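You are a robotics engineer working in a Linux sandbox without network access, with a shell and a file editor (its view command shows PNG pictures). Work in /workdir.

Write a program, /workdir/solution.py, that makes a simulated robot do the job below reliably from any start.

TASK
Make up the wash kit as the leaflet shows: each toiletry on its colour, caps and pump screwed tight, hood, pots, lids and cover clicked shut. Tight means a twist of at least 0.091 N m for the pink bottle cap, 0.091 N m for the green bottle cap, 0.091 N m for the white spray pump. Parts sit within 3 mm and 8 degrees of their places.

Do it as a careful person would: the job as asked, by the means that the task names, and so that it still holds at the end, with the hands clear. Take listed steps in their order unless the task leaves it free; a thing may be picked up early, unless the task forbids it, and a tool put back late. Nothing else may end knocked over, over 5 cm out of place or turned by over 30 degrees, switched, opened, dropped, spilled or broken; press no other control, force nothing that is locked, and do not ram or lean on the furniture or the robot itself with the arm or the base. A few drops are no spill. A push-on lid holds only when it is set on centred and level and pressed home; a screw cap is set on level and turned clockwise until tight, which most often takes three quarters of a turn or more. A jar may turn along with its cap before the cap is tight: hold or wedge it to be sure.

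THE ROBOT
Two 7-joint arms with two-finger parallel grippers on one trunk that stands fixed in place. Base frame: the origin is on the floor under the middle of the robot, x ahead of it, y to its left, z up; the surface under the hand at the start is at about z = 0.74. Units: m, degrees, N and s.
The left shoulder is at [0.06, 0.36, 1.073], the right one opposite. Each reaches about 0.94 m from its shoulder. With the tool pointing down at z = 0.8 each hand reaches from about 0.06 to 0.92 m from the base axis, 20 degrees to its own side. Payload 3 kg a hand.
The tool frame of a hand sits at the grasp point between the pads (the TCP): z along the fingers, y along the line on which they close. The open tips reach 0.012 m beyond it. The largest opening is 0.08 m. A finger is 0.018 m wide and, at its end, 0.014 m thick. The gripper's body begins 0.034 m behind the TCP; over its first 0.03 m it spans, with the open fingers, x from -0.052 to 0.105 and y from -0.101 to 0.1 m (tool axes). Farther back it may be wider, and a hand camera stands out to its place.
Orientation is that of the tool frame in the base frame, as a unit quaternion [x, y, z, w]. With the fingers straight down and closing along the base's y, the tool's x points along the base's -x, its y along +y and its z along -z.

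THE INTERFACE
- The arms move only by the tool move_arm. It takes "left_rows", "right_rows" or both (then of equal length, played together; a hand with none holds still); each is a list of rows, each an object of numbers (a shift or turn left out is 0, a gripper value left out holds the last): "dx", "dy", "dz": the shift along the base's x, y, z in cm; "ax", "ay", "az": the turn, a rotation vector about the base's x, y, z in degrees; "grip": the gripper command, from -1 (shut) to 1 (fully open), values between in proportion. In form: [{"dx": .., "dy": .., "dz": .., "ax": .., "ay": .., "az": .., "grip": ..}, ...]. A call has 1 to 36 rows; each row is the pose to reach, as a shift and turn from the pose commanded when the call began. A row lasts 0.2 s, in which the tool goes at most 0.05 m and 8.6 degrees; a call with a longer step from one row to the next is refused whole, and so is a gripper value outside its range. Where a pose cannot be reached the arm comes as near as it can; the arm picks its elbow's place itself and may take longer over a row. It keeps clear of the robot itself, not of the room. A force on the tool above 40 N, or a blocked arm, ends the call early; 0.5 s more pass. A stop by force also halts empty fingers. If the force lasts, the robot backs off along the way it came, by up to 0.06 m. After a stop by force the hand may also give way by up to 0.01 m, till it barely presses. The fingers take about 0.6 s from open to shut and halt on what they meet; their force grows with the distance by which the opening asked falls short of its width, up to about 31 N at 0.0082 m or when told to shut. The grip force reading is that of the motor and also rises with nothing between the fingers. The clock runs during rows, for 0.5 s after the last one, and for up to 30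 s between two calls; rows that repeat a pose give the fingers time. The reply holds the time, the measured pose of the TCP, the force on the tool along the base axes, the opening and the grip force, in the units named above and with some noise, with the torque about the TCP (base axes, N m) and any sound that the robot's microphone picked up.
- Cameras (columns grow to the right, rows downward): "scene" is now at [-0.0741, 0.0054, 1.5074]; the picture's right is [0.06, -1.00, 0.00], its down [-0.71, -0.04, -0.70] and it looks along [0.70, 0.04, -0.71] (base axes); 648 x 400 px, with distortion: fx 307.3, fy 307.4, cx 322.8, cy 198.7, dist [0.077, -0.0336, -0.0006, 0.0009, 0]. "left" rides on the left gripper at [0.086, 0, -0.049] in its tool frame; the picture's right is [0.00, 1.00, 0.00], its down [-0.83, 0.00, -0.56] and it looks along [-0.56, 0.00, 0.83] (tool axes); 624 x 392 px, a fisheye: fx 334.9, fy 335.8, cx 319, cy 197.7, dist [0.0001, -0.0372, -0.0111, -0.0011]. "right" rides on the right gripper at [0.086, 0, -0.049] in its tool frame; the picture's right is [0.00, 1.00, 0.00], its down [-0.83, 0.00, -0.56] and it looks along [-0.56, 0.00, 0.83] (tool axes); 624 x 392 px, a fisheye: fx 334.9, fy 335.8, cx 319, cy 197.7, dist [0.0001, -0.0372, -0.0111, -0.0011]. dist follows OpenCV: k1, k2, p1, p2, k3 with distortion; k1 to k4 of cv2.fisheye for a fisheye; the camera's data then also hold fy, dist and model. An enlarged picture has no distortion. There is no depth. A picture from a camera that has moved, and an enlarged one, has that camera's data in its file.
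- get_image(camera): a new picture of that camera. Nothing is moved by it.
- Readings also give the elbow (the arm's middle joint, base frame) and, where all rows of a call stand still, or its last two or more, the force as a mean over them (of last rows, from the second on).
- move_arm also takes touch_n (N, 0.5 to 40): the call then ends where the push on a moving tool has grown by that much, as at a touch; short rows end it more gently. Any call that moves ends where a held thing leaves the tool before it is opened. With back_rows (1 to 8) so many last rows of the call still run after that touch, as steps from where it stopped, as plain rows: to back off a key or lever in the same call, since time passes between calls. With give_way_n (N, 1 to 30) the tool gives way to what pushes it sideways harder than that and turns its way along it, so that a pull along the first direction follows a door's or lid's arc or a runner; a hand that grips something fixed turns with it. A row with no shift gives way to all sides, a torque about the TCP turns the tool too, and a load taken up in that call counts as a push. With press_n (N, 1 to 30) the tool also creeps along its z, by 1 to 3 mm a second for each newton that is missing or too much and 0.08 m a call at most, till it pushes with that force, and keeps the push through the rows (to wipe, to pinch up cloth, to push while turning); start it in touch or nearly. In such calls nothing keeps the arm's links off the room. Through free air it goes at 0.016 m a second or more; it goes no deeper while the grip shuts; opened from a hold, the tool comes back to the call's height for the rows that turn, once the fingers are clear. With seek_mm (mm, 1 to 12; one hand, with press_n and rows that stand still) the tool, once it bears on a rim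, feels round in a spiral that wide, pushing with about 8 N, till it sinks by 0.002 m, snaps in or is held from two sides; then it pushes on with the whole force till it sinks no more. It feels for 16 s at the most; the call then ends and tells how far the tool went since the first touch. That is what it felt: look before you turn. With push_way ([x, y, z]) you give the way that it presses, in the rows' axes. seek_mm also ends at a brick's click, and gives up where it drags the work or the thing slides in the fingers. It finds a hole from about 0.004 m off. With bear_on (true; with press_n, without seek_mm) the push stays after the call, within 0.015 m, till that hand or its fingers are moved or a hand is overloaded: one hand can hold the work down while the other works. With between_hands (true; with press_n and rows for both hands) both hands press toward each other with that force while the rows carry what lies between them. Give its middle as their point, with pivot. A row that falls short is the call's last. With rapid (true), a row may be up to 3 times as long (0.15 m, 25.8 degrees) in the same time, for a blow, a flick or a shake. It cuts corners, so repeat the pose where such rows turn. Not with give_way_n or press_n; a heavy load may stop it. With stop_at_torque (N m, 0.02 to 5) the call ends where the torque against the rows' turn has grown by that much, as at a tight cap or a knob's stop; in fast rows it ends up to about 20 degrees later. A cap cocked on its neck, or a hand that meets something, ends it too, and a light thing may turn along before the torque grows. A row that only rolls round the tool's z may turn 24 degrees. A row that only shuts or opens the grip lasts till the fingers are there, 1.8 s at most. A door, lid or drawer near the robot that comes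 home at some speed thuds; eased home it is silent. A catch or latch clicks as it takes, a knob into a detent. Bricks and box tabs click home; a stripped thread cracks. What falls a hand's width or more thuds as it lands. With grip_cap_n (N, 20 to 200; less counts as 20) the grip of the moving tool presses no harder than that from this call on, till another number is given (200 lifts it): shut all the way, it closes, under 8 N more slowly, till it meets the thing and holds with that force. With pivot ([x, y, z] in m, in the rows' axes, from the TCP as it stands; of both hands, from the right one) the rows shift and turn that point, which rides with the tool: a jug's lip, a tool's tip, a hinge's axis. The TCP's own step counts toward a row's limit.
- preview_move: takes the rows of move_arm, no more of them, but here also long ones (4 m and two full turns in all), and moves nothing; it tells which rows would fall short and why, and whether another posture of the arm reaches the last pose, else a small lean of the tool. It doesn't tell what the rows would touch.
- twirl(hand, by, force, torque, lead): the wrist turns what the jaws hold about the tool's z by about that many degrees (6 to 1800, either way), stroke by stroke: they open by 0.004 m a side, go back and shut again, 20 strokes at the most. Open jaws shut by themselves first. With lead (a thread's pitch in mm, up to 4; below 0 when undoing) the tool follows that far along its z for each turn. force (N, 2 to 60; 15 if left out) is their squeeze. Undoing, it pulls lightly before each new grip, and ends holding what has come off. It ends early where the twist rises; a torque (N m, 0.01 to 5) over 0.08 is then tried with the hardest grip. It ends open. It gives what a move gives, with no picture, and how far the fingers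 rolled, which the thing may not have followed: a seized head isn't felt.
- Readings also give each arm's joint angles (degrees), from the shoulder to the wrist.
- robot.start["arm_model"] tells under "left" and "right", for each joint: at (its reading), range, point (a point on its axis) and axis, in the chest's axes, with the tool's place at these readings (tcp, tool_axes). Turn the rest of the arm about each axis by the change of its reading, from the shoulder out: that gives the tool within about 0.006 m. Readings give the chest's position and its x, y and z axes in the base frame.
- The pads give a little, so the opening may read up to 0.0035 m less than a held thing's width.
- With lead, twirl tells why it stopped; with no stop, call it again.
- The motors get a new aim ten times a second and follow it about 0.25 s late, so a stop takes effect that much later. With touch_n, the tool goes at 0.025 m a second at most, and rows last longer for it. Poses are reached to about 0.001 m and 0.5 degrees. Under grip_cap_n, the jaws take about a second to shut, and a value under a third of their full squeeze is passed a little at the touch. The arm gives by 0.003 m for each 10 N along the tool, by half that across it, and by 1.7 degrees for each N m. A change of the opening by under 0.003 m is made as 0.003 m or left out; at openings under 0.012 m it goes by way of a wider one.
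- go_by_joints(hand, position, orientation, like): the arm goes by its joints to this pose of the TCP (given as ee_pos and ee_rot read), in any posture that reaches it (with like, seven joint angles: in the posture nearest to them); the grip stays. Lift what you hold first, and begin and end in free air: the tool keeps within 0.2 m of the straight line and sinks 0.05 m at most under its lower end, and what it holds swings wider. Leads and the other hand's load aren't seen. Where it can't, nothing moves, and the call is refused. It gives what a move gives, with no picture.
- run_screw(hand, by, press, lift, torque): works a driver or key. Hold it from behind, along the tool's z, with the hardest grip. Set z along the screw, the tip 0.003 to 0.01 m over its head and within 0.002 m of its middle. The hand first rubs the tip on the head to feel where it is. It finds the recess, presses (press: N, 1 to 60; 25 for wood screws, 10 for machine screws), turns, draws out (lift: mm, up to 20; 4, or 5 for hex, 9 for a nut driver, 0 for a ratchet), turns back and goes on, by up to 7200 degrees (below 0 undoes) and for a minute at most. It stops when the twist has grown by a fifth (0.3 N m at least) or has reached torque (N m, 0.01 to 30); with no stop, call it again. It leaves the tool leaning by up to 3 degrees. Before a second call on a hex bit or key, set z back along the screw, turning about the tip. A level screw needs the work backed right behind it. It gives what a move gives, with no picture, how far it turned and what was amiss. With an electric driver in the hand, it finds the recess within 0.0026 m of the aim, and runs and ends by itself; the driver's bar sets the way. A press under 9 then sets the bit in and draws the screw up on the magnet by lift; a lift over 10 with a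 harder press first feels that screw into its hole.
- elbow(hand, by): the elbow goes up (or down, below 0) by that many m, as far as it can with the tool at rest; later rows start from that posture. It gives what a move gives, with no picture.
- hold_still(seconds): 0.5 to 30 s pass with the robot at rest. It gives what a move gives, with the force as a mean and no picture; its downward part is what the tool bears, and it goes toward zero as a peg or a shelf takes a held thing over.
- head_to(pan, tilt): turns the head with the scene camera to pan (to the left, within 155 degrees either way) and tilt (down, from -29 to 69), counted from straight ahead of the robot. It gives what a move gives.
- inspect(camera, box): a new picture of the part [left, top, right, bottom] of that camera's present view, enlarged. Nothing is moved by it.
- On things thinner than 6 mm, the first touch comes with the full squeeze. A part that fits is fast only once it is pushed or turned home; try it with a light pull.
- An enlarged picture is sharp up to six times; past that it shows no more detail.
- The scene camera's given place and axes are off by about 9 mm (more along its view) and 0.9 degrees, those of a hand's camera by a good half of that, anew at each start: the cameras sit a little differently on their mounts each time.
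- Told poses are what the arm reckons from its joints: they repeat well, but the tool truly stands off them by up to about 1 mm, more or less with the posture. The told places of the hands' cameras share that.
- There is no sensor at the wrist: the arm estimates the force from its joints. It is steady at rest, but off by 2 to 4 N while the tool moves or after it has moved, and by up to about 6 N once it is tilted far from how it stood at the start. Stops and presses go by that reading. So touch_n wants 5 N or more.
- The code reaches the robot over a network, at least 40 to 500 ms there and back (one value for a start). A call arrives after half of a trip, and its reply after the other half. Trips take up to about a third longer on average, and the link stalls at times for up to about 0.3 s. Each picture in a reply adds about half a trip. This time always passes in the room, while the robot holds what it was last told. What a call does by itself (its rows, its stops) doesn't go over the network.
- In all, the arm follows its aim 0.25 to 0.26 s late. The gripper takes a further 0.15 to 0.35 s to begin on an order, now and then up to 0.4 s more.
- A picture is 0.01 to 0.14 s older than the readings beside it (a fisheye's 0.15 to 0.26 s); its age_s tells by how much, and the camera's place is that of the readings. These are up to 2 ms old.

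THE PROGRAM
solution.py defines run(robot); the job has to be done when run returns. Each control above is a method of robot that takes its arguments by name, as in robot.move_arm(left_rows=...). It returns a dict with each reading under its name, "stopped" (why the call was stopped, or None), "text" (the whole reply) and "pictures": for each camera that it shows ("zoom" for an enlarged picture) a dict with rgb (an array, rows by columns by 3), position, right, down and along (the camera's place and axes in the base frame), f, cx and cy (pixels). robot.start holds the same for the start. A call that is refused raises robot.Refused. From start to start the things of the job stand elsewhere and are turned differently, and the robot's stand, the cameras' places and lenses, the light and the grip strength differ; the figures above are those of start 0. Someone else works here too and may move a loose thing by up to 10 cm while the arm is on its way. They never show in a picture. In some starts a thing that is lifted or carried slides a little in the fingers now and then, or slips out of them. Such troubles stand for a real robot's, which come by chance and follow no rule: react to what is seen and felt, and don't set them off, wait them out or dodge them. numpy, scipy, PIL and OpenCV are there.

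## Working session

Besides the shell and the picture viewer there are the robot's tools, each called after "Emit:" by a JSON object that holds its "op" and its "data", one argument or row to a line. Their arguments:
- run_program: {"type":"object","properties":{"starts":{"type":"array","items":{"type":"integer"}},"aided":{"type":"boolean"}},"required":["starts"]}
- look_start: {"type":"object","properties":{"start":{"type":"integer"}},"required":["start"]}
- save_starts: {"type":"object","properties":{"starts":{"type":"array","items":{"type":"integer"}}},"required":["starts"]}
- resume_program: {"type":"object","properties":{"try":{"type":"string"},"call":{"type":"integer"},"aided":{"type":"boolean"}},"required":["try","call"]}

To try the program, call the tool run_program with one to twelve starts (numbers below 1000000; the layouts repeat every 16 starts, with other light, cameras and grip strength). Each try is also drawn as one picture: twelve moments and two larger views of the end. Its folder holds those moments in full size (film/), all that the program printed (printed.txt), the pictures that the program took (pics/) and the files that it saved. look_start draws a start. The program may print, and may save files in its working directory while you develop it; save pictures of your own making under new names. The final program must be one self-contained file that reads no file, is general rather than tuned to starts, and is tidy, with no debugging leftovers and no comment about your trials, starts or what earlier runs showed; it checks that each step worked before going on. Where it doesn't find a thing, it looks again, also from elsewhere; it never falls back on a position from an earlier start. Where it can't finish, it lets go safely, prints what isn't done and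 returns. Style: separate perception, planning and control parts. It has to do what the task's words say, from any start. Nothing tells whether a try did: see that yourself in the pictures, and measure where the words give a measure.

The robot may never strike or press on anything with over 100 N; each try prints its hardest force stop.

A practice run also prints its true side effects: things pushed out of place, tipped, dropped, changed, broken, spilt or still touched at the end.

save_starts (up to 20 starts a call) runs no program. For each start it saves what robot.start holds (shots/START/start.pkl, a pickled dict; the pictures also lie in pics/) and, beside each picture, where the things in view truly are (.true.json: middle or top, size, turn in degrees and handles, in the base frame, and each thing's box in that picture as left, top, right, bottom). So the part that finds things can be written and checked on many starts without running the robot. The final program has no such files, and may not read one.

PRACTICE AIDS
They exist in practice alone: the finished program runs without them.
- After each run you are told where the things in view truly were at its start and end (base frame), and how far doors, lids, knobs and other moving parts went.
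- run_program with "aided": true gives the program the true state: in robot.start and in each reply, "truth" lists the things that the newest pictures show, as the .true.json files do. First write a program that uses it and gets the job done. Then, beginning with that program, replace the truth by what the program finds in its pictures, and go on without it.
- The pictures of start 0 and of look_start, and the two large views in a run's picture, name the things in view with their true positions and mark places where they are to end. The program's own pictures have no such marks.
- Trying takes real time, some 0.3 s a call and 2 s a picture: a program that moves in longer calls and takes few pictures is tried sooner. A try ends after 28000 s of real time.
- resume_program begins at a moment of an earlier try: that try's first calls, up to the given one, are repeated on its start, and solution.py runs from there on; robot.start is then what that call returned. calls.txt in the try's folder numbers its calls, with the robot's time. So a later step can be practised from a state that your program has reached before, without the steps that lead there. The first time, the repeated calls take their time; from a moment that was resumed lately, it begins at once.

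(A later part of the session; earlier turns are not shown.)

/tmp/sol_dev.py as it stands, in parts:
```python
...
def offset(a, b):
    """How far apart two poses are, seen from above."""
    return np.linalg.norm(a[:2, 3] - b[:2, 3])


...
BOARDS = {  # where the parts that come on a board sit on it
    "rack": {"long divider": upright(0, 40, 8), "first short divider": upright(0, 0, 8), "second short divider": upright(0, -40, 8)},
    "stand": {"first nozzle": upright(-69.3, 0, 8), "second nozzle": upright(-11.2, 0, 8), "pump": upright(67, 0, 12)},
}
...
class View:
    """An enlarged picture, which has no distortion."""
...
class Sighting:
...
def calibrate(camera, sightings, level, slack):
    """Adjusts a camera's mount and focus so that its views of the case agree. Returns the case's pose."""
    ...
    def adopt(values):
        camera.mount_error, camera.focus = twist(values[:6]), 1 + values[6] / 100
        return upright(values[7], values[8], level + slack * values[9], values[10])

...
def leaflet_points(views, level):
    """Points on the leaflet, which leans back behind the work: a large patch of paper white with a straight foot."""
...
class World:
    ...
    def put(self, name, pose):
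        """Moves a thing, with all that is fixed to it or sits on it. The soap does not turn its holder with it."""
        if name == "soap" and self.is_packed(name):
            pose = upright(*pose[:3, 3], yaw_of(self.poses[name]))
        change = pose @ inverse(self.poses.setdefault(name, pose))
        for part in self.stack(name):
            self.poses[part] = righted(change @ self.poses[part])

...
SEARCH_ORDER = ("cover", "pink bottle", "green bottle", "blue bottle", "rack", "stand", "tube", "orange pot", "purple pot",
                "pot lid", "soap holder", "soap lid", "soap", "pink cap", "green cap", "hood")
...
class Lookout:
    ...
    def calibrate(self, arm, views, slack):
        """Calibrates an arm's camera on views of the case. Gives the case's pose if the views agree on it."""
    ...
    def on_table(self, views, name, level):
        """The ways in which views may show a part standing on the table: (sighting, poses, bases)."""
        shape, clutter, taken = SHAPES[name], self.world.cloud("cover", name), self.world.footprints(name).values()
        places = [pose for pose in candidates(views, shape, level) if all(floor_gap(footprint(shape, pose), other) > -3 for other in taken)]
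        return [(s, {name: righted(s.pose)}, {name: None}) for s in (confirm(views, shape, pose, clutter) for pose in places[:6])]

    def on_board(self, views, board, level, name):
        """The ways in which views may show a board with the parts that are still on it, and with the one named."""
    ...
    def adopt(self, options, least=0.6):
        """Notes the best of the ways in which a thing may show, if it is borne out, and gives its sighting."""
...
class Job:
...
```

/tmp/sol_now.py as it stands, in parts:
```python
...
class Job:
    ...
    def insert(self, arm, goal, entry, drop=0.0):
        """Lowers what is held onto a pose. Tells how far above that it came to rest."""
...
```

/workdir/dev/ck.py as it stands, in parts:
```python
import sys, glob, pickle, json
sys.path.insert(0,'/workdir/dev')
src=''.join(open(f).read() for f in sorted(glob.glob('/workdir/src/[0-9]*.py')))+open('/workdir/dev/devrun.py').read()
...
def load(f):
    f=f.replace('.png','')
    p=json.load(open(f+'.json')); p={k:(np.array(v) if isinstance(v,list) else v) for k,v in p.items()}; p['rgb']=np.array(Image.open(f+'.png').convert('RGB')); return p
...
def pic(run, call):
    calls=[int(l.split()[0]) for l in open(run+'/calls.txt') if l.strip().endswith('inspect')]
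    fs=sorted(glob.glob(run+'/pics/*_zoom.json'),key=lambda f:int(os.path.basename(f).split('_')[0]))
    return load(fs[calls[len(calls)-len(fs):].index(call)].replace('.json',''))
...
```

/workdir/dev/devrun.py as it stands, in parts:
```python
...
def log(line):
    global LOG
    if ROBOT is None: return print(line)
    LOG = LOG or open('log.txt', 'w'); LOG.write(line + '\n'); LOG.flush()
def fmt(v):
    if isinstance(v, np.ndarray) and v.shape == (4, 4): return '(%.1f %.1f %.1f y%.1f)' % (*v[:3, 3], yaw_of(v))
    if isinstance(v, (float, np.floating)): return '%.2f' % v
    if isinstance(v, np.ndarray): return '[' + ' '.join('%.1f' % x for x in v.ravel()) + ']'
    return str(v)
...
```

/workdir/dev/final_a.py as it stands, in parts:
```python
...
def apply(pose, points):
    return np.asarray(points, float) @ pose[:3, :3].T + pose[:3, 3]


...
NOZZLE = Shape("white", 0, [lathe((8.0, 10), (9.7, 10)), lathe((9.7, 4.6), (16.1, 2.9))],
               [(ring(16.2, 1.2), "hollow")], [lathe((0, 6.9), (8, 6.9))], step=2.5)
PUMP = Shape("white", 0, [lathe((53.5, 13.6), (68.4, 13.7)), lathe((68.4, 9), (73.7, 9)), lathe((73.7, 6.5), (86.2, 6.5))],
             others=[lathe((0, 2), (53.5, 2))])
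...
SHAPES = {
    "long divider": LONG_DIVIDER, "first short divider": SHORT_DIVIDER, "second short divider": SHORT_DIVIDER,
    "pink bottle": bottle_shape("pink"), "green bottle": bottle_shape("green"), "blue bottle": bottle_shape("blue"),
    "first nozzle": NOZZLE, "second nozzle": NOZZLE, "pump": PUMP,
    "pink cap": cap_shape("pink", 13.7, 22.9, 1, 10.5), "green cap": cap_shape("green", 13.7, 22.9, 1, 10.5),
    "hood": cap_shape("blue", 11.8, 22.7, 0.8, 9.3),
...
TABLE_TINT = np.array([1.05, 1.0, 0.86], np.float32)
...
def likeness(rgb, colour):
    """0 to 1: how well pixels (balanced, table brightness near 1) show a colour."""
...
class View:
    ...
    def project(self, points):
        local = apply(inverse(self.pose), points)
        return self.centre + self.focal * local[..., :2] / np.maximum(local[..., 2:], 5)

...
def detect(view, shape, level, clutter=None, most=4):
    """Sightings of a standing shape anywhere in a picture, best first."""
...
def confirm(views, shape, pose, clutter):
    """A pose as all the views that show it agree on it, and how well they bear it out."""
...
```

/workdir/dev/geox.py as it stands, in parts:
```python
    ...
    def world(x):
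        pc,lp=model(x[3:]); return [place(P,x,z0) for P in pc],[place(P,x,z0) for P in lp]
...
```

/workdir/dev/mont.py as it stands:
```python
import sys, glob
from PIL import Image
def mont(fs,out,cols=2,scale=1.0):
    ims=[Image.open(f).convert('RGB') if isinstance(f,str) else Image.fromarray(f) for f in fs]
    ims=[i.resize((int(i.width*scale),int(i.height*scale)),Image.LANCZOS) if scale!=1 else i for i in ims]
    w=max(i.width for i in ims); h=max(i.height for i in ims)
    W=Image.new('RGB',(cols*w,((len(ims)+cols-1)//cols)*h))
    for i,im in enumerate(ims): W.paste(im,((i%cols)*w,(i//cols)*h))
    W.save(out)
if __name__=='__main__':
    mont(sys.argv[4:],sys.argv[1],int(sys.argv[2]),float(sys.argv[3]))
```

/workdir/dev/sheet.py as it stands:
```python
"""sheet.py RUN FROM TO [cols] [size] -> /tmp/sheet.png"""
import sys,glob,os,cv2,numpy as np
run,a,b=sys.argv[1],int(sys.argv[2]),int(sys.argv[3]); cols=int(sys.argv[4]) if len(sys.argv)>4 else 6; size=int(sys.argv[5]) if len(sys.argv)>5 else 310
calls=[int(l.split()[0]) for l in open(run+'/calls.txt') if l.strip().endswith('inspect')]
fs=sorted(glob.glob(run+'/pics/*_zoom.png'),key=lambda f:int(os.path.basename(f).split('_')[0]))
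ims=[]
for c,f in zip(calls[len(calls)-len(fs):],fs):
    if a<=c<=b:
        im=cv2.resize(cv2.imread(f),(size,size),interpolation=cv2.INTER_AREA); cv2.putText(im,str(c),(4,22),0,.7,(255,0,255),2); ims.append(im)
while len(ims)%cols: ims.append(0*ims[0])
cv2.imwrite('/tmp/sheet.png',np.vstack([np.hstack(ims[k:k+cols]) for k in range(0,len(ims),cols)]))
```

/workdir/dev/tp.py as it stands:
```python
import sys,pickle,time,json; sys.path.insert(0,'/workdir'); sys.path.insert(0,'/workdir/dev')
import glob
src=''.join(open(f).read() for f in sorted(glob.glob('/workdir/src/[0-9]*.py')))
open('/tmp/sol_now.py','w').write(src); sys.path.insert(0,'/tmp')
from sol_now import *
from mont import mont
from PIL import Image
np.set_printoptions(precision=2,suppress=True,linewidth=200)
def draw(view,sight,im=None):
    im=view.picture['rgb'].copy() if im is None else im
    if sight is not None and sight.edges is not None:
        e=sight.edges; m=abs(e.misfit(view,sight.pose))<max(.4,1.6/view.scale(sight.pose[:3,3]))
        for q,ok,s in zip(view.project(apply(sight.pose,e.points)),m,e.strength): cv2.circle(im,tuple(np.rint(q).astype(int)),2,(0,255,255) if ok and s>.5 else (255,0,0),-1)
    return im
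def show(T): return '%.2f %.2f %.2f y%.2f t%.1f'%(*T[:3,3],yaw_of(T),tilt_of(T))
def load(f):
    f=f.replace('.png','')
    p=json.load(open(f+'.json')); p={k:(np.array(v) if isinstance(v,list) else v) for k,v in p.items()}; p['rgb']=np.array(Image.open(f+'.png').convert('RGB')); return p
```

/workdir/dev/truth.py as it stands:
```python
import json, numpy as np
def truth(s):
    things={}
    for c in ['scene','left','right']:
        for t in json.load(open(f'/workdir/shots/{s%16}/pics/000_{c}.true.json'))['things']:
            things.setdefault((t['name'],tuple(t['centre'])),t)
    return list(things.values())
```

View /workdir/runs/056_start111/fit0056.jpg

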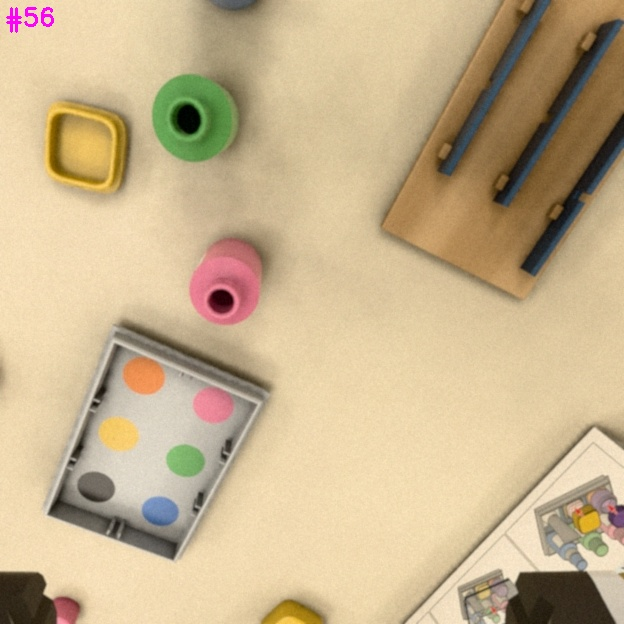

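```bash
cd /workdir; python3 dev/sheet.py runs/056_start111 0 12 3 520; sed -n 1,14p runs/056_start111/calls.txt; cat dev/t2.py | head -40; ls shots | head -30
```

```text
1 2.8 s move_arm
2 5.5 s move_arm
3 5.6 s inspect
4 7.8 s move_arm
5 7.9 s inspect
6 10.5 s move_arm
7 10.7 s inspect
8 13.2 s move_arm
9 13.3 s inspect
10 15.7 s move_arm
11 15.8 s inspect
12 20.1 s move_arm
13 20.2 s inspect
14 22.9 s move_arm
from tp import *
from truth import truth
import glob
def loadrun(f):
    out,st=pickle.load(open(f,'rb')); cams={}; V={}
    for side in ('left','right'):
        tool=make_pose(1000*np.array(st[side+'_ee_pos']),Rotation.from_quat(st[side+'_ee_rot']).as_matrix())
        cam=cams[side]=Camera(st['pictures'][side],tool)
        V[side]=[View(p,cam) for s,k,p in out if s==side and k=='survey']
        cv=[View(p,cam) for s,k,p in out if s==side and k=='case']
        S=[(v,detect_case(v,740,15)) for v in cv]; sup=[round(s.support,2) if s else None for v,s in S]
        S=[(v,s) for v,s in S if s and s.support>.7]
        c1,e1=calibrate(cam,S,740,5); c2,e2=calibrate(cam,S,740.3,.01)
        print(side,sup,show(c1),round(e1,3),'|',show(c2),round(e2,3),cam.mount_error[:3,3],round(cam.focus,4),cam.gain)
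    return V,c2
if __name__=='__main__':
  for f in sys.argv[1:]:
    print(f); V,case=loadrun(f+'/survey.pkl'); ims=[]; t=time.time()
    for side in V:
        for v in V[side]:
            im=v.picture['rgb'].copy(); line=[]
            for name,sh in SHAPES.items():
                if name.startswith('second') or name=='case': continue
                for s in detect(v,sh,740.3+RACK_HEIGHT.get(sh,0)):
                    if s.support>.3:
                        line.append('%s %.0f,%.0f,%.0f %.2f'%(name.replace('first ',''),*s.pose[:2,3],yaw_of(s.pose),s.support))
                        if s.support>.6 or name in('cover','leaflet'): draw(v,s,im)
            print('  ',side[0],'; '.join(line)); ims.append(im)
    print(time.time()-t); mont(ims,'/workdir/pics/m.png',4,.75)
0
1
10
11
12
13
14
15
2
3
4
5
6
7
8
9
```

View /tmp/sheet.png

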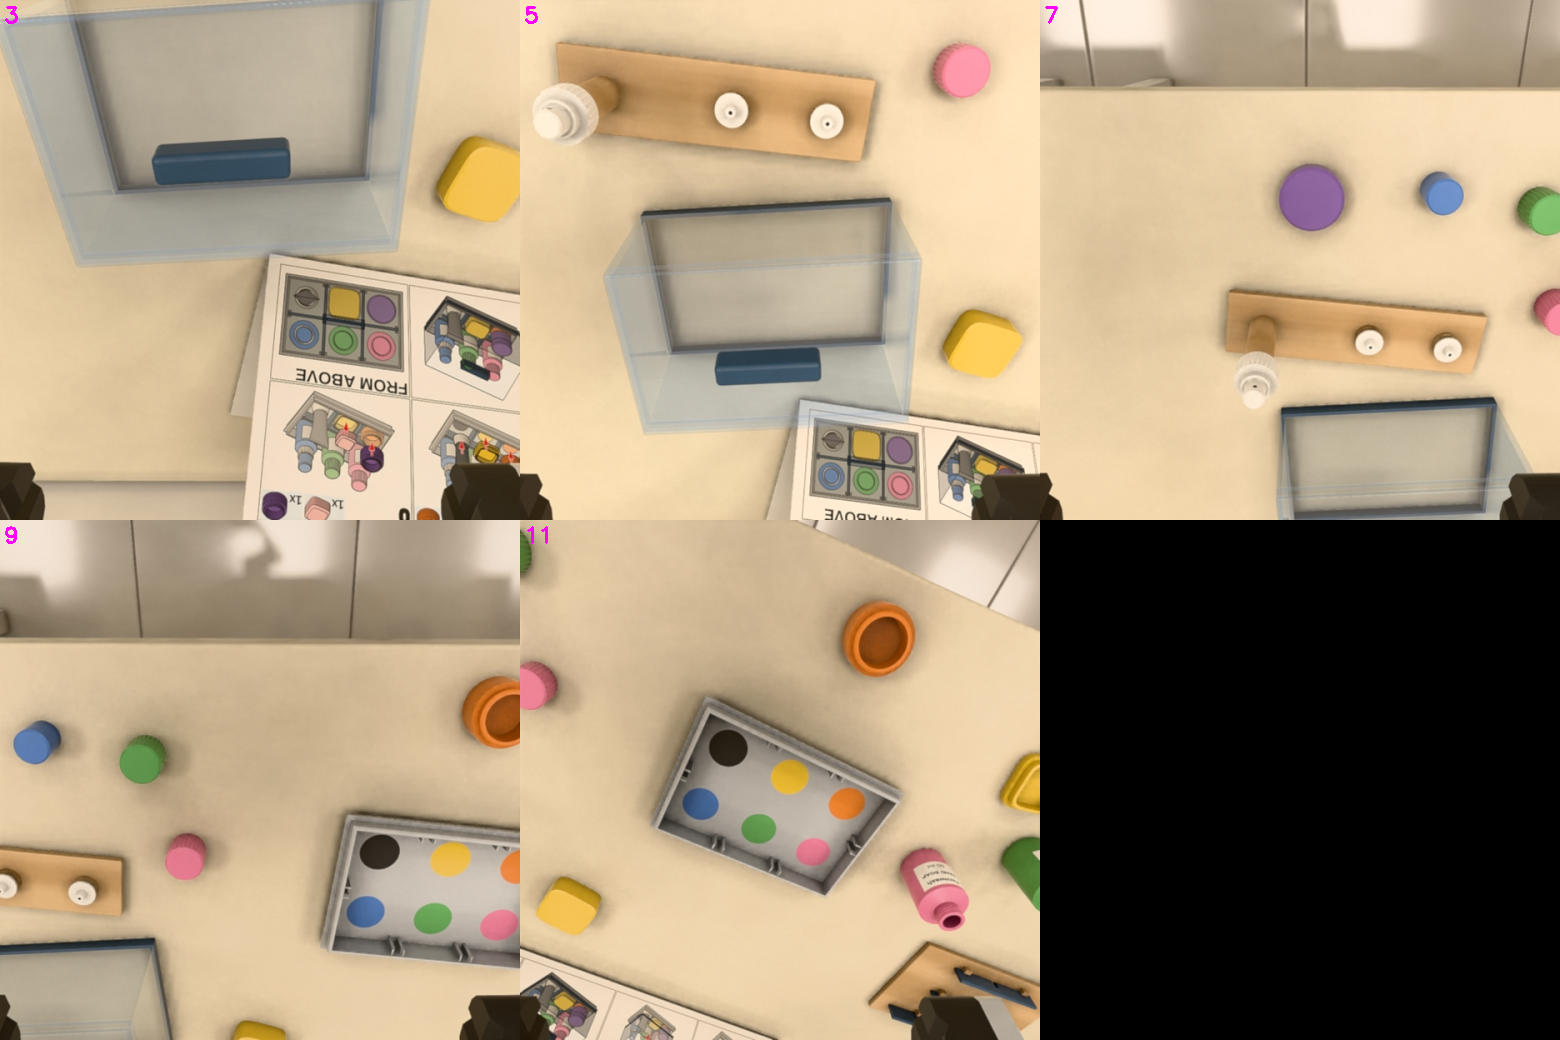

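```bash
cd /workdir; cat runs/056_start111/pics/004_zoom.json | head -c 900; echo; cat dev/truth.py; ls shots/15 shots/15/pics; ls runs | wc -l; for r in runs/0[345]*; do n=$(ls $r/pics/*_zoom.png 2>/dev/null | wc -l); echo -n "$(basename $r):$n "; done
```

```text
{"position": [0.7166, -0.2803, 1.0583], "right": [-0.0042, 1.0, 0.001], "down": [0.7861, 0.0027, 0.6181], "along": [0.6181, 0.0033, -0.7861], "f": 594.8, "cx": 314.2, "cy": 358.4, "age_s": 0.232}
import json, numpy as np
def truth(s):
    things={}
    for c in ['scene','left','right']:
        for t in json.load(open(f'/workdir/shots/{s%16}/pics/000_{c}.true.json'))['things']:
            things.setdefault((t['name'],tuple(t['centre'])),t)
    return list(things.values())
shots/15:
pics
start.pkl

shots/15/pics:
000_left.json
000_left.png
000_left.true.json
000_right.json
000_right.png
000_right.true.json
000_scene.json
000_scene.png
000_scene.true.json
125
030_start1:0 031_start1:0 032_start1:0 033_start1:0 034_start1:0 034_start2:0 034_start3:0 035_start10:0 035_start3:0 035_start4:0 035_start5:0 035_start6:0 035_start7:0 035_start8:0 035_start9:0 036_start5:0 037_start5:0 038_start5:0 039_start16:0 039_start17:0 039_start18:0 039_start19:0 039_start22:0 039_start23:0 039_start24:0 039_start25:0 039_start26:0 039_start27:0 039_start28:0 039_start29:0 040_start20:0 040_start21:0 040_start30:0 040_start31:0 040_start32:0 040_start35:0 040_start38:0 040_start40:0 040_start41:0 040_start43:0 040_start44:0 040_start45:0 041_start16:0 041_start17:0 041_start18:0 041_start19:0 042_start30:0 042_start49:0 042_start50:0 042_start52:0 043_start30:0 043_start49:0 043_start50:0 043_start52:0 043_start53:0 043_start54:0 044_start60:0 044_start61:0 044_start62:0 044_start63:0 045_start64:0 045_start65:0 045_start66:0 045_start67:0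 045_start68:0 046_start67:0 047_start66:0 048_start66:62 049_start66:65 050_start69:160 050_start70:186 050_start71:154 050_start72:121 050_start73:176 051_start71:1 052_start71:1 053_start71:53 054_start72:27 055_start100:222 055_start101:240 055_start102:237 055_start103:228 055_start104:275 055_start105:229 055_start106:234 055_start107:233 055_start108:227 055_start109:235 055_start110:248 055_start111:288 056_start102:245 056_start104:257 056_start110:246 056_start111:200 
```

```bash
cd /workdir
cat > dev/surv.py <<'E'
"""surv.py RUN... : offline survey from a run's first pictures (cached in /tmp/surv_RUN.pkl)"""
import sys; sys.path.insert(0,'/workdir/dev')
from ck import *
import sol_dev
from truth import truth
class Fake:
    Refused=Exception
    def __init__(s,run):
        st=int(run.split('start')[1]); s.start=pickle.load(open(f'/workdir/shots/{st%16}/start.pkl','rb'))
def zooms(run):
    calls=[int(l.split()[0]) for l in open(run+'/calls.txt') if l.strip().endswith('inspect')]
    fs=sorted(glob.glob(run+'/pics/*_zoom.json'),key=lambda f:int(os.path.basename(f).split('_')[0]))
    return dict(zip(calls[len(calls)-len(fs):],[f[:-5] for f in fs]))
def surveyed(run):
    """job with calibrated cameras, and the wide views"""
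    job=Job(Fake(run)); fs=list(zooms(run).values()); wide={}; close={}
    cache='/workdir/runs/'+os.path.basename(run)+'/cal.cache'
    cal=pickle.load(open(cache,'rb')) if os.path.exists(cache) else {}
    for k,arm in enumerate(job.crew.arms[::-1]):
        vs=[View(load(f),arm.camera) for f in fs[13*k:13*k+13]]; wide[arm],close[arm]=vs[:5],vs[5:]
        if arm.side not in cal:
            old=sol_dev.log; sol_dev.log=lambda l:0
            case=job.lookout.calibrate(arm,vs,3); sol_dev.log=old
            cal[arm.side]=(case,arm.camera.mount_error,arm.camera.focus,arm.table)
        case,arm.camera.mount_error,arm.camera.focus,arm.table=cal[arm.side]
        job.world.put('case',case)
    pickle.dump(cal,open(cache,'wb'))
    views=sum(wide.values(),[]); level=np.mean([a.table for a in job.crew.arms])
    job.world.scenery=leaflet_points(views,level)
    return job,views,level,close
if __name__=='__main__':
    sol_dev.log=lambda l:0
    for run in sys.argv[1:]:
        job,views,level,_=surveyed(run); line=[]
        for name in SEARCH_ORDER:
            lo=job.lookout
            opts=lo.on_board(views,name,level,name) if name in BOARDS else lo.on_table(views,name,level)
            opts.sort(key=lambda o:-o[0].merit)
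            others=[o[0].support for o in opts[1:] if offset(o[0].pose,opts[0][0].pose)>15]
            line.append('%s %s%s'%(name.replace(' bottle','B').replace(' ',''), '%.0f'%(100*opts[0][0].support) if opts else '--', '/%.0f'%(100*max(others)) if others else ''))
            lo.adopt(opts)
        print(os.path.basename(run),' '.join(line),np.round(job.crew.right.camera.gain,2),flush=True)
E
(python3 dev/surv.py runs/055_start10[0-7] runs/056_start111 > /tmp/a.txt 2>&1 &  python3 dev/surv.py runs/055_start10[89] runs/055_start11* runs/050_start* > /tmp/b.txt 2>&1; wait); cat /tmp/a.txt /tmp/b.txt
```

```text
055_start100 cover 91/39 pinkB 86 greenB 85 blueB 84 rack 91/67 stand 90/49 tube 86/0 orangepot 94 purplepot 92/58 potlid 87 soapholder 92/59 soaplid 96 soap 92 pinkcap 94/33 greencap 96/25 hood 92/42 [1.02 1.   0.98]
055_start101 cover 91 pinkB 88 greenB 87 blueB 79 rack 85/71 stand 89/40 tube 86/54 orangepot 96 purplepot 92/67 potlid 87 soapholder 92/56 soaplid 96 soap 87 pinkcap 92 greencap 96/12 hood 92/39 [0.99 1.   1.02]
055_start102 cover 92/37 pinkB 88 greenB 87 blueB 81 rack 85/65 stand 90/43 tube 87/75 orangepot 94 purplepot 92/59 potlid 87 soapholder 92/57 soaplid 91 soap 87 pinkcap 92/20 greencap 96/20 hood 92/40 [1.08 1.   0.96]
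055_start103 cover 92/41 pinkB 87 greenB 86 blueB 81 rack 84/64 stand 90/41 tube 87/65 orangepot 94 purplepot 91/63 potlid 87 soapholder 92/69 soaplid 92 soap 87 pinkcap 92/9 greencap 94/20 hood 87/51 [1.03 1.   0.99]
055_start104 cover 92 pinkB 85 greenB 86 blueB 78 rack 86/66 stand 90/57 tube 85/37 orangepot 94 purplepot 88/64 potlid 87 soapholder 92/62 soaplid 89/28 soap 94 pinkcap 94 greencap 94/9 hood 86/43 [0.95 1.   1.1 ]
055_start105 cover 89 pinkB 85 greenB 85 blueB 81/35 rack 91/66 stand 90/46 tube 87 orangepot 94 purplepot 92/57 potlid 92 soapholder 92/57 soaplid 96/12 soap 87 pinkcap 96 greencap 94 hood 92/39 [0.99 1.   1.05]
055_start106 cover 92/41 pinkB 85 greenB 86 blueB 80 rack 91/68 stand 89/44 tube 87/0 orangepot 94 purplepot 94/59 potlid 87 soapholder 92/55 soaplid 96/12 soap 87 pinkcap 94 greencap 94/15 hood 92/42 [0.99 1.   1.02]
055_start107 cover 92 pinkB 84 greenB 84 blueB 81 rack 85/66 stand 89/60 tube 85/71 orangepot 94 purplepot 91/59 potlid 87 soapholder 92/56 soaplid 96 soap 87 pinkcap 92 greencap 94/46 hood 85/61 [1.   1.   0.99]
056_start111 cover 85 pinkB 83 greenB 86 blueB 80 rack 75/58 stand 59 tube 82/14 orangepot 94 purplepot 91/57 potlid 87 soapholder 87/59 soaplid 96 soap 87 pinkcap 89/9 greencap 92/21 hood 84/26 [0.95 1.   0.99]
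055_start108 cover 92 pinkB 85 greenB 86 blueB 88 rack 88/64 stand 89/45 tube 86/55 orangepot 94 purplepot 87/58 potlid 87 soapholder 92/63 soaplid 96 soap 94 pinkcap 92 greencap 94/15 hood 92/39 [0.99 1.   0.99]
055_start109 cover 90 pinkB 84 greenB 86 blueB 81 rack 90/71 stand 90/45 tube 84 orangepot 94 purplepot 92/62 potlid 87 soapholder 92/54 soaplid 96 soap 87 pinkcap 92/9 greencap 94/20 hood 79/60 [1.03 1.   0.99]
055_start110 cover 85/49 pinkB 85 greenB 86 blueB 82 rack 90/67 stand 90/62 tube 87 orangepot 94 purplepot 88/59 potlid 87 soapholder 94/56 soaplid 94 soap 87 pinkcap 92/20 greencap 94/14 hood 91/37 [0.96 1.   1.03]
055_start111 cover 81 pinkB 83 greenB 86 blueB 81 rack 75/57 stand 86/50 tube 82 orangepot 94 purplepot 91/57 potlid 87 soapholder 87/52 soaplid 96 soap 87 pinkcap 87/9 greencap 92/12 hood 84/26 [0.95 1.   0.99]
050_start69 cover 92 pinkB 87 greenB 86 blueB 79 rack 84/66 stand 90/40 tube 87/23 orangepot 94 purplepot 92/65 potlid 92 soapholder 92/54 soaplid 93 soap 87 pinkcap 92 greencap 96/12 hood 92/38 [1.04 1.   0.99]
050_start70 cover 92/0 pinkB 88 greenB 87 blueB 79 rack 82/61 stand 87/41 tube 87/62 orangepot 94 purplepot 92/61 potlid 87 soapholder 92/55 soaplid 89 soap 87 pinkcap 92/20 greencap 96/20 hood 92/39 [0.98 1.   1.  ]
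050_start71 cover 92/36 pinkB 87 greenB 85 blueB 81 rack 78/59 stand 90/41 tube 87/51 orangepot 94 purplepot 90/59 potlid 87 soapholder 92/66 soaplid 92 soap 87 pinkcap 92/9 greencap 94/12 hood 79/49 [1.   1.   1.04]
050_start72 cover 92 pinkB 85 greenB 86 blueB 76 rack 90/66 stand 90/40 tube 82/71 orangepot 94 purplepot 83/60 potlid 87 soapholder 92/61 soaplid 88 soap 96 pinkcap 94 greencap 94/9 hood 87/39 [0.95 1.   1.05]
050_start73 cover 88/39 pinkB 84 greenB 85 blueB 82 rack 89/66 stand 88/46 tube 86 orangepot 94 purplepot 92/63 potlid 87 soapholder 92/60 soaplid 96 soap 87 pinkcap 96 greencap 94 hood 92/39 [1.02 1.   0.98]
```

```bash
cd /workdir; cat > /tmp/t1.py <<'E'
import sys; sys.path.insert(0,'/workdir/dev')
from surv import *
ims=[]
for run in ['runs/056_start111','runs/055_start111','runs/055_start104']:
    job,views,level,_=surveyed(run)
    print(run)
    for k in (1,2,3):
        v=views[k]
        for sh,h in ((NOZZLE,8),(PUMP,12)):
            print(k,'nozzle' if sh is NOZZLE else 'pump',[(fmt(s.pose),round(s.support,2)) for s in detect(v,sh,level+h)])
    for k in (1,2):
        v=views[k]; ims+= [np.clip(v.image*210,0,255).astype(np.uint8), np.repeat((255*likeness(v.image,'white')).astype(np.uint8)[...,None],3,2)]
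    for o in job.lookout.on_board(views,'stand',level,'stand'): print(fmt(o[0].pose),o[0].support,[(round(confirm(views,SHAPES[p],o[1][p],None).support,2)) for p in BOARDS['stand']])
mont(ims,'/tmp/m.png',4,.6)
E
python3 /tmp/t1.py
```

```text
runs/056_start111
1 nozzle [('(688.9 -259.8 747.7 y-90.0)', 1.0), ('(688.9 -259.8 747.7 y-90.0)', 1.0), ('(689.4 -428.3 747.7 y-90.0)', 0.64), ('(689.3 -428.1 747.7 y-90.0)', 0.63)]
1 pump [('(953.1 -153.1 751.6 y-90.0)', 0.7), ('(766.8 -376.4 751.6 y-90.0)', 0.58)]
2 nozzle [('(830.4 -200.2 747.7 y-90.0)', 0.65), ('(830.4 -200.3 747.7 y-90.0)', 0.65), ('(830.4 -200.2 747.7 y-90.0)', 0.65), ('(852.3 -382.8 747.7 y-90.0)', 0.41)]
2 pump [('(473.4 -335.6 751.7 y-90.0)', 0.72), ('(473.3 -453.8 751.7 y-90.0)', 0.65), ('(473.4 -445.3 751.7 y-90.0)', 0.57), ('(748.2 -229.3 751.6 y-90.0)', 0.56)]
3 nozzle [('(455.9 -135.6 747.7 y-90.0)', 0.52), ('(694.1 62.1 747.7 y-90.0)', 0.43), ('(826.9 -243.6 747.7 y-90.0)', 0.4), ('(453.6 7.3 747.6 y-90.0)', 0.08)]
3 pump [('(456.9 -12.4 751.6 y-90.0)', 0.55), ('(458.2 -111.6 751.7 y-90.0)', 0.54), ('(458.5 -111.0 751.7 y-90.0)', 0.5), ('(458.2 -231.0 751.7 y-90.0)', 0.28)]
(985.4 -94.4 739.6 y-118.9) 0.5864746604268514 [0.8, 0.65, 0.64]
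runs/055_start111
1 nozzle [('(688.7 -259.6 747.6 y-90.0)', 1.0), ('(688.8 -259.6 747.6 y-90.0)', 1.0), ('(688.9 -428.3 747.5 y-90.0)', 0.6), ('(688.9 -428.3 747.5 y-90.0)', 0.6)]
1 pump [('(952.4 -154.6 751.5 y-90.0)', 0.58), ('(766.3 -376.3 751.5 y-90.0)', 0.57)]
2 nozzle [('(682.8 -317.2 747.5 y-90.0)', 1.0), ('(689.0 -259.5 747.5 y-90.0)', 1.0), ('(833.1 -201.9 747.5 y-90.0)', 0.7), ('(832.8 -201.8 747.5 y-90.0)', 0.69)]
2 pump [('(473.0 -334.9 751.5 y-90.0)', 0.72), ('(472.5 -453.3 751.5 y-90.0)', 0.67), ('(472.5 -453.3 751.5 y-90.0)', 0.66), ('(749.4 -228.8 751.5 y-90.0)', 0.53)]
3 nozzle [('(830.8 -321.9 747.5 y-90.0)', 0.5), ('(454.9 -135.7 747.5 y-90.0)', 0.49), ('(693.7 61.8 747.5 y-90.0)', 0.36), ('(449.8 4.8 747.5 y-90.0)', 0.08)]
3 pump [('(456.0 -12.1 751.5 y-90.0)', 0.56), ('(456.9 -111.9 751.5 y-90.0)', 0.53), ('(456.8 -111.9 751.5 y-90.0)', 0.52), ('(456.3 -239.0 751.5 y-90.0)', 0.47)]
(681.6 -328.5 739.6 y-95.9) 0.8610891536430075 [0.96, 0.92, 0.82]
(689.9 -248.3 739.5 y84.1) 0.496403641826892 [0.92, 0.96, 0.27]
runs/055_start104
1 nozzle [('(676.7 -234.8 747.1 y-90.0)', 1.0), ('(674.1 -292.7 747.2 y-90.0)', 1.0), ('(988.4 -53.5 747.1 y-90.0)', 0.9), ('(673.3 -383.3 747.1 y-90.0)', 0.58)]
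1 pump [('(670.6 -370.4 751.2 y-90.0)', 0.99), ('(765.3 -397.3 751.1 y-90.0)', 0.39), ('(658.0 -289.1 751.1 y-90.0)', 0.16)]
2 nozzle [('(674.0 -292.9 747.1 y-90.0)', 1.0), ('(676.6 -235.0 747.1 y-90.0)', 1.0), ('(855.9 -414.7 747.1 y-90.0)', 0.66), ('(468.6 -374.9 747.1 y-90.0)', 0.39)]
2 pump [('(670.6 -370.8 751.2 y-90.0)', 0.89), ('(670.6 -370.8 751.2 y-90.0)', 0.89), ('(670.6 -370.8 751.2 y-90.0)', 0.89), ('(774.9 -247.5 751.1 y-90.0)', 0.62)]
3 nozzle [('(674.4 -293.2 747.1 y-90.0)', 1.0), ('(677.0 -235.2 747.1 y-90.0)', 1.0), ('(698.3 65.0 747.1 y-90.0)', 0.53), ('(762.5 -334.4 747.1 y-90.0)', 0.37)]
3 pump [('(454.0 -240.7 751.1 y-90.0)', 0.49), ('(743.8 -232.2 751.1 y-90.0)', 0.48), ('(454.4 -18.3 751.1 y-90.0)', 0.46), ('(455.2 -144.7 751.1 y-90.0)', 0.42)]
(673.6 -304.0 739.1 y-92.5) 0.8979651091338464 [0.96, 0.94, 0.87]
(677.2 -223.4 739.2 y87.5) 0.43950491625480553 [0.94, 0.96, 0.19]
(979.1 -47.4 739.1 y146.7) 0.5721841499918984 [0.57, 0.66, 0.76]
(979.5 -60.3 739.1 y-142.5) 0.22143580913543703 [0.53, 0.63, 0.71]
(984.3 -63.9 739.1 y-111.8) 0.42007672673179997 [0.44, 0.66, 0.39]
```

View /tmp/m.png

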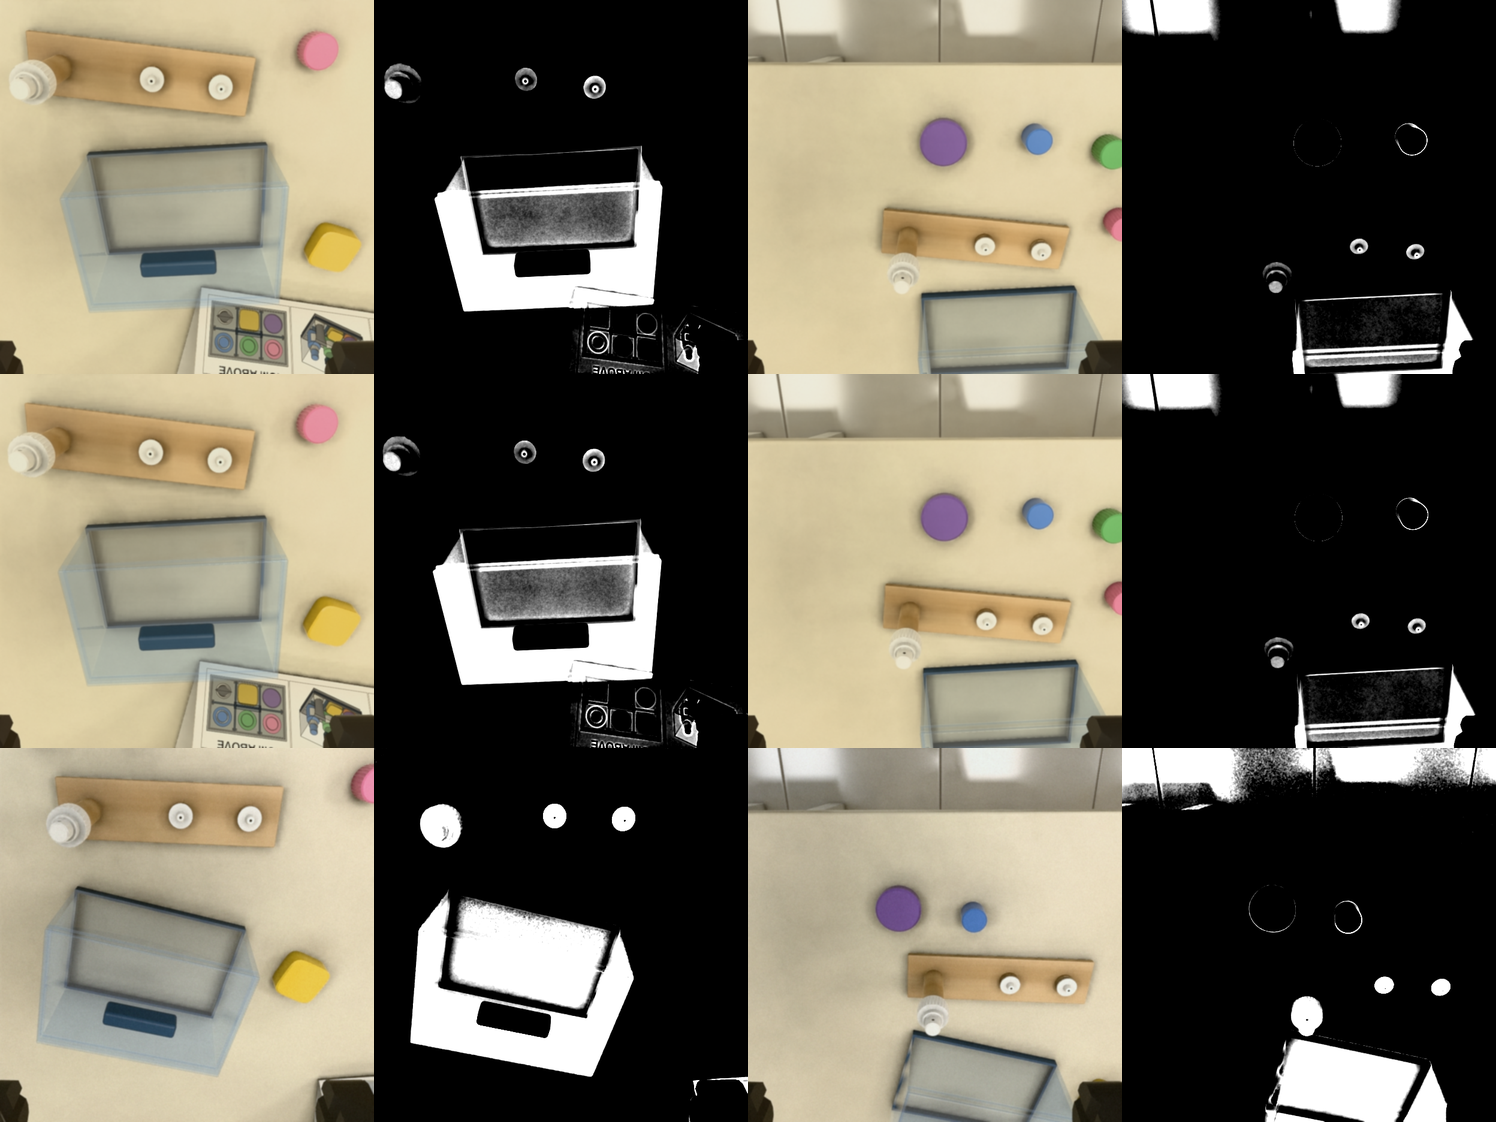

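```bash
cd /workdir; cat > /tmp/t2.py <<'E'
import sys; sys.path.insert(0,'/workdir/dev')
from surv import *
def mode(rgbs):
    px=np.vstack([cv2.GaussianBlur(r.astype(np.float32),(0,0),3)[::4,::4].reshape(-1,3) for r in rgbs])
    px=px[(px.max(axis=1)<248)&(px[:,1]>0.8*np.median(px[:,1]))]
    ch=np.log(px[:,[0,2]]/px[:,1:2])
    h,xe,ye=np.histogram2d(*ch.T,bins=160,range=[(-.4,.4),(-.6,.2)])
    h=cv2.GaussianBlur(h,(0,0),2.5)
    i,j=np.unravel_index(h.argmax(),h.shape)
    return np.exp([xe[i]+.0025,ye[j]+.0025])
for run in sorted(glob.glob('runs/05[056]_start*')):
    if run in ('runs/056_start102','runs/056_start104','runs/056_start110','runs/055_start111'): continue
    job,views,level,close=surveyed(run); out=[]
    for arm in job.crew.arms[::-1]:
        vs=[v for v in views if v.camera is arm.camera]
        old=(TABLE_TINT/arm.camera.gain)[[0,2]]
        m5=mode([v.picture['rgb'] for v in vs]); m13=mode([v.picture['rgb'] for v in vs+close[arm]])
        st=mode([np.array(Image.open(f'{run}/pics/000_{arm.side}.png').convert('RGB'))])
        pts=apply(job.world.poses['case'],[(x,y,4) for x in (-27,27) for y in (-20,0,20)]+[(x,0,4) for x in (-50,0,50)])
        fl=[]
        for v in close[arm]:
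            p=np.rint(v.project(pts)).astype(int); im=cv2.GaussianBlur(v.picture['rgb'].astype(np.float32),(0,0),2); c=im[p[:,1],p[:,0]]; fl.append(c[:,[0,2]]/c[:,1:2])
        fl=np.median(np.vstack(fl),axis=0)
        out.append('tab %s old/ %s m5/ %s start/ %s floor/ %s'%tuple(np.array2string(a,precision=2,floatmode='fixed') for a in (m13,old/m13,m5/m13,st/m13,fl/m13)))
    print(run[5:],' | '.join(out))
E
python3 /tmp/t2.py
```

```text
050_start69 tab [1.02 0.88] old/ [1.00 1.00] m5/ [1.00 1.00] start/ [1.00 1.00] floor/ [0.93 1.16] | tab [1.10 0.85] old/ [1.00 0.99] m5/ [1.00 1.00] start/ [1.00 1.00] floor/ [0.93 1.16]
050_start70 tab [1.07 0.86] old/ [1.00 1.00] m5/ [1.01 1.00] start/ [1.00 1.01] floor/ [0.94 1.16] | tab [1.05 0.88] old/ [1.00 0.99] m5/ [1.00 1.00] start/ [1.00 1.00] floor/ [0.93 1.15]
050_start71 tab [1.06 0.82] old/ [1.00 1.00] m5/ [1.00 1.00] start/ [1.00 1.00] floor/ [0.94 1.15] | tab [1.11 0.80] old/ [1.00 1.00] m5/ [1.00 1.00] start/ [1.00 1.01] floor/ [0.94 1.15]
050_start72 tab [1.11 0.82] old/ [1.00 1.00] m5/ [1.00 1.00] start/ [1.00 1.00] floor/ [0.94 1.15] | tab [1.04 0.86] old/ [1.00 0.99] m5/ [1.00 1.00] start/ [1.00 1.00] floor/ [0.94 1.15]
050_start73 tab [1.04 0.88] old/ [1.00 1.00] m5/ [1.00 1.00] start/ [1.00 1.01] floor/ [0.93 1.16] | tab [1.01 0.90] old/ [1.01 0.99] m5/ [1.00 1.00] start/ [1.00 1.00] floor/ [0.94 1.15]
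055_start100 tab [1.03 0.88] old/ [1.00 1.00] m5/ [1.00 1.00] start/ [1.00 1.00] floor/ [0.94 1.16] | tab [1.00 0.91] old/ [1.00 0.99] m5/ [1.00 1.00] start/ [1.00 1.00] floor/ [0.93 1.16]
055_start101 tab [1.06 0.84] old/ [0.99 1.00] m5/ [1.00 1.00] start/ [1.00 1.00] floor/ [0.94 1.16] | tab [1.08 0.81] old/ [1.00 0.99] m5/ [1.00 1.00] start/ [1.00 1.01] floor/ [0.94 1.16]
055_start102 tab [0.97 0.89] old/ [1.00 1.00] m5/ [1.00 1.00] start/ [1.00 1.01] floor/ [0.93 1.16] | tab [1.00 0.90] old/ [1.01 0.99] m5/ [1.00 1.00] start/ [1.00 1.00] floor/ [0.93 1.16]
055_start103 tab [1.02 0.86] old/ [1.00 1.00] m5/ [1.00 1.00] start/ [1.00 1.01] floor/ [0.94 1.16] | tab [1.04 0.88] old/ [1.00 0.99] m5/ [1.00 1.00] start/ [1.00 1.00] floor/ [0.93 1.15]
055_start104 tab [1.11 0.78] old/ [0.99 1.00] m5/ [1.00 1.00] start/ [1.00 1.01] floor/ [0.94 1.16] | tab [1.09 0.80] old/ [1.00 0.99] m5/ [1.00 1.00] start/ [1.00 1.01] floor/ [0.94 1.16]
055_start105 tab [1.06 0.82] old/ [1.00 1.00] m5/ [1.01 1.00] start/ [1.01 1.00] floor/ [0.94 1.16] | tab [1.06 0.85] old/ [1.01 0.99] m5/ [1.00 1.00] start/ [1.00 1.01] floor/ [0.94 1.16]
055_start106 tab [1.06 0.84] old/ [1.00 1.00] m5/ [1.00 1.00] start/ [1.00 1.00] floor/ [0.94 1.16] | tab [1.06 0.83] old/ [1.00 0.99] m5/ [1.00 1.00] start/ [1.00 1.00] floor/ [0.93 1.16]
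055_start107 tab [1.06 0.85] old/ [0.98 1.03] m5/ [1.00 1.00] start/ [1.00 1.00] floor/ [0.94 1.15] | tab [1.05 0.85] old/ [1.00 1.00] m5/ [1.00 1.00] start/ [1.00 1.01] floor/ [0.94 1.16]
055_start108 tab [1.06 0.87] old/ [1.00 1.00] m5/ [1.00 1.00] start/ [1.00 1.00] floor/ [0.94 1.15] | tab [1.00 0.87] old/ [1.01 0.99] m5/ [1.00 1.00] start/ [1.00 1.01] floor/ [0.94 1.16]
055_start109 tab [1.03 0.85] old/ [0.99 1.01] m5/ [1.00 1.00] start/ [1.00 1.00] floor/ [0.94 1.15] | tab [1.05 0.85] old/ [1.00 0.99] m5/ [1.00 1.00] start/ [1.00 1.00] floor/ [0.94 1.15]
055_start110 tab [1.10 0.84] old/ [0.99 1.00] m5/ [1.00 1.00] start/ [1.00 1.00] floor/ [0.94 1.15] | tab [1.09 0.83] old/ [1.01 0.99] m5/ [1.00 1.00] start/ [1.00 1.00] floor/ [0.94 1.15]
056_start111 tab [1.12 0.81] old/ [0.98 1.07] m5/ [1.00 1.00] start/ [1.00 1.01] floor/ [0.94 1.16] | tab [1.11 0.80] old/ [1.00 0.99] m5/ [1.00 1.00] start/ [1.00 1.01] floor/ [0.94 1.15]
```

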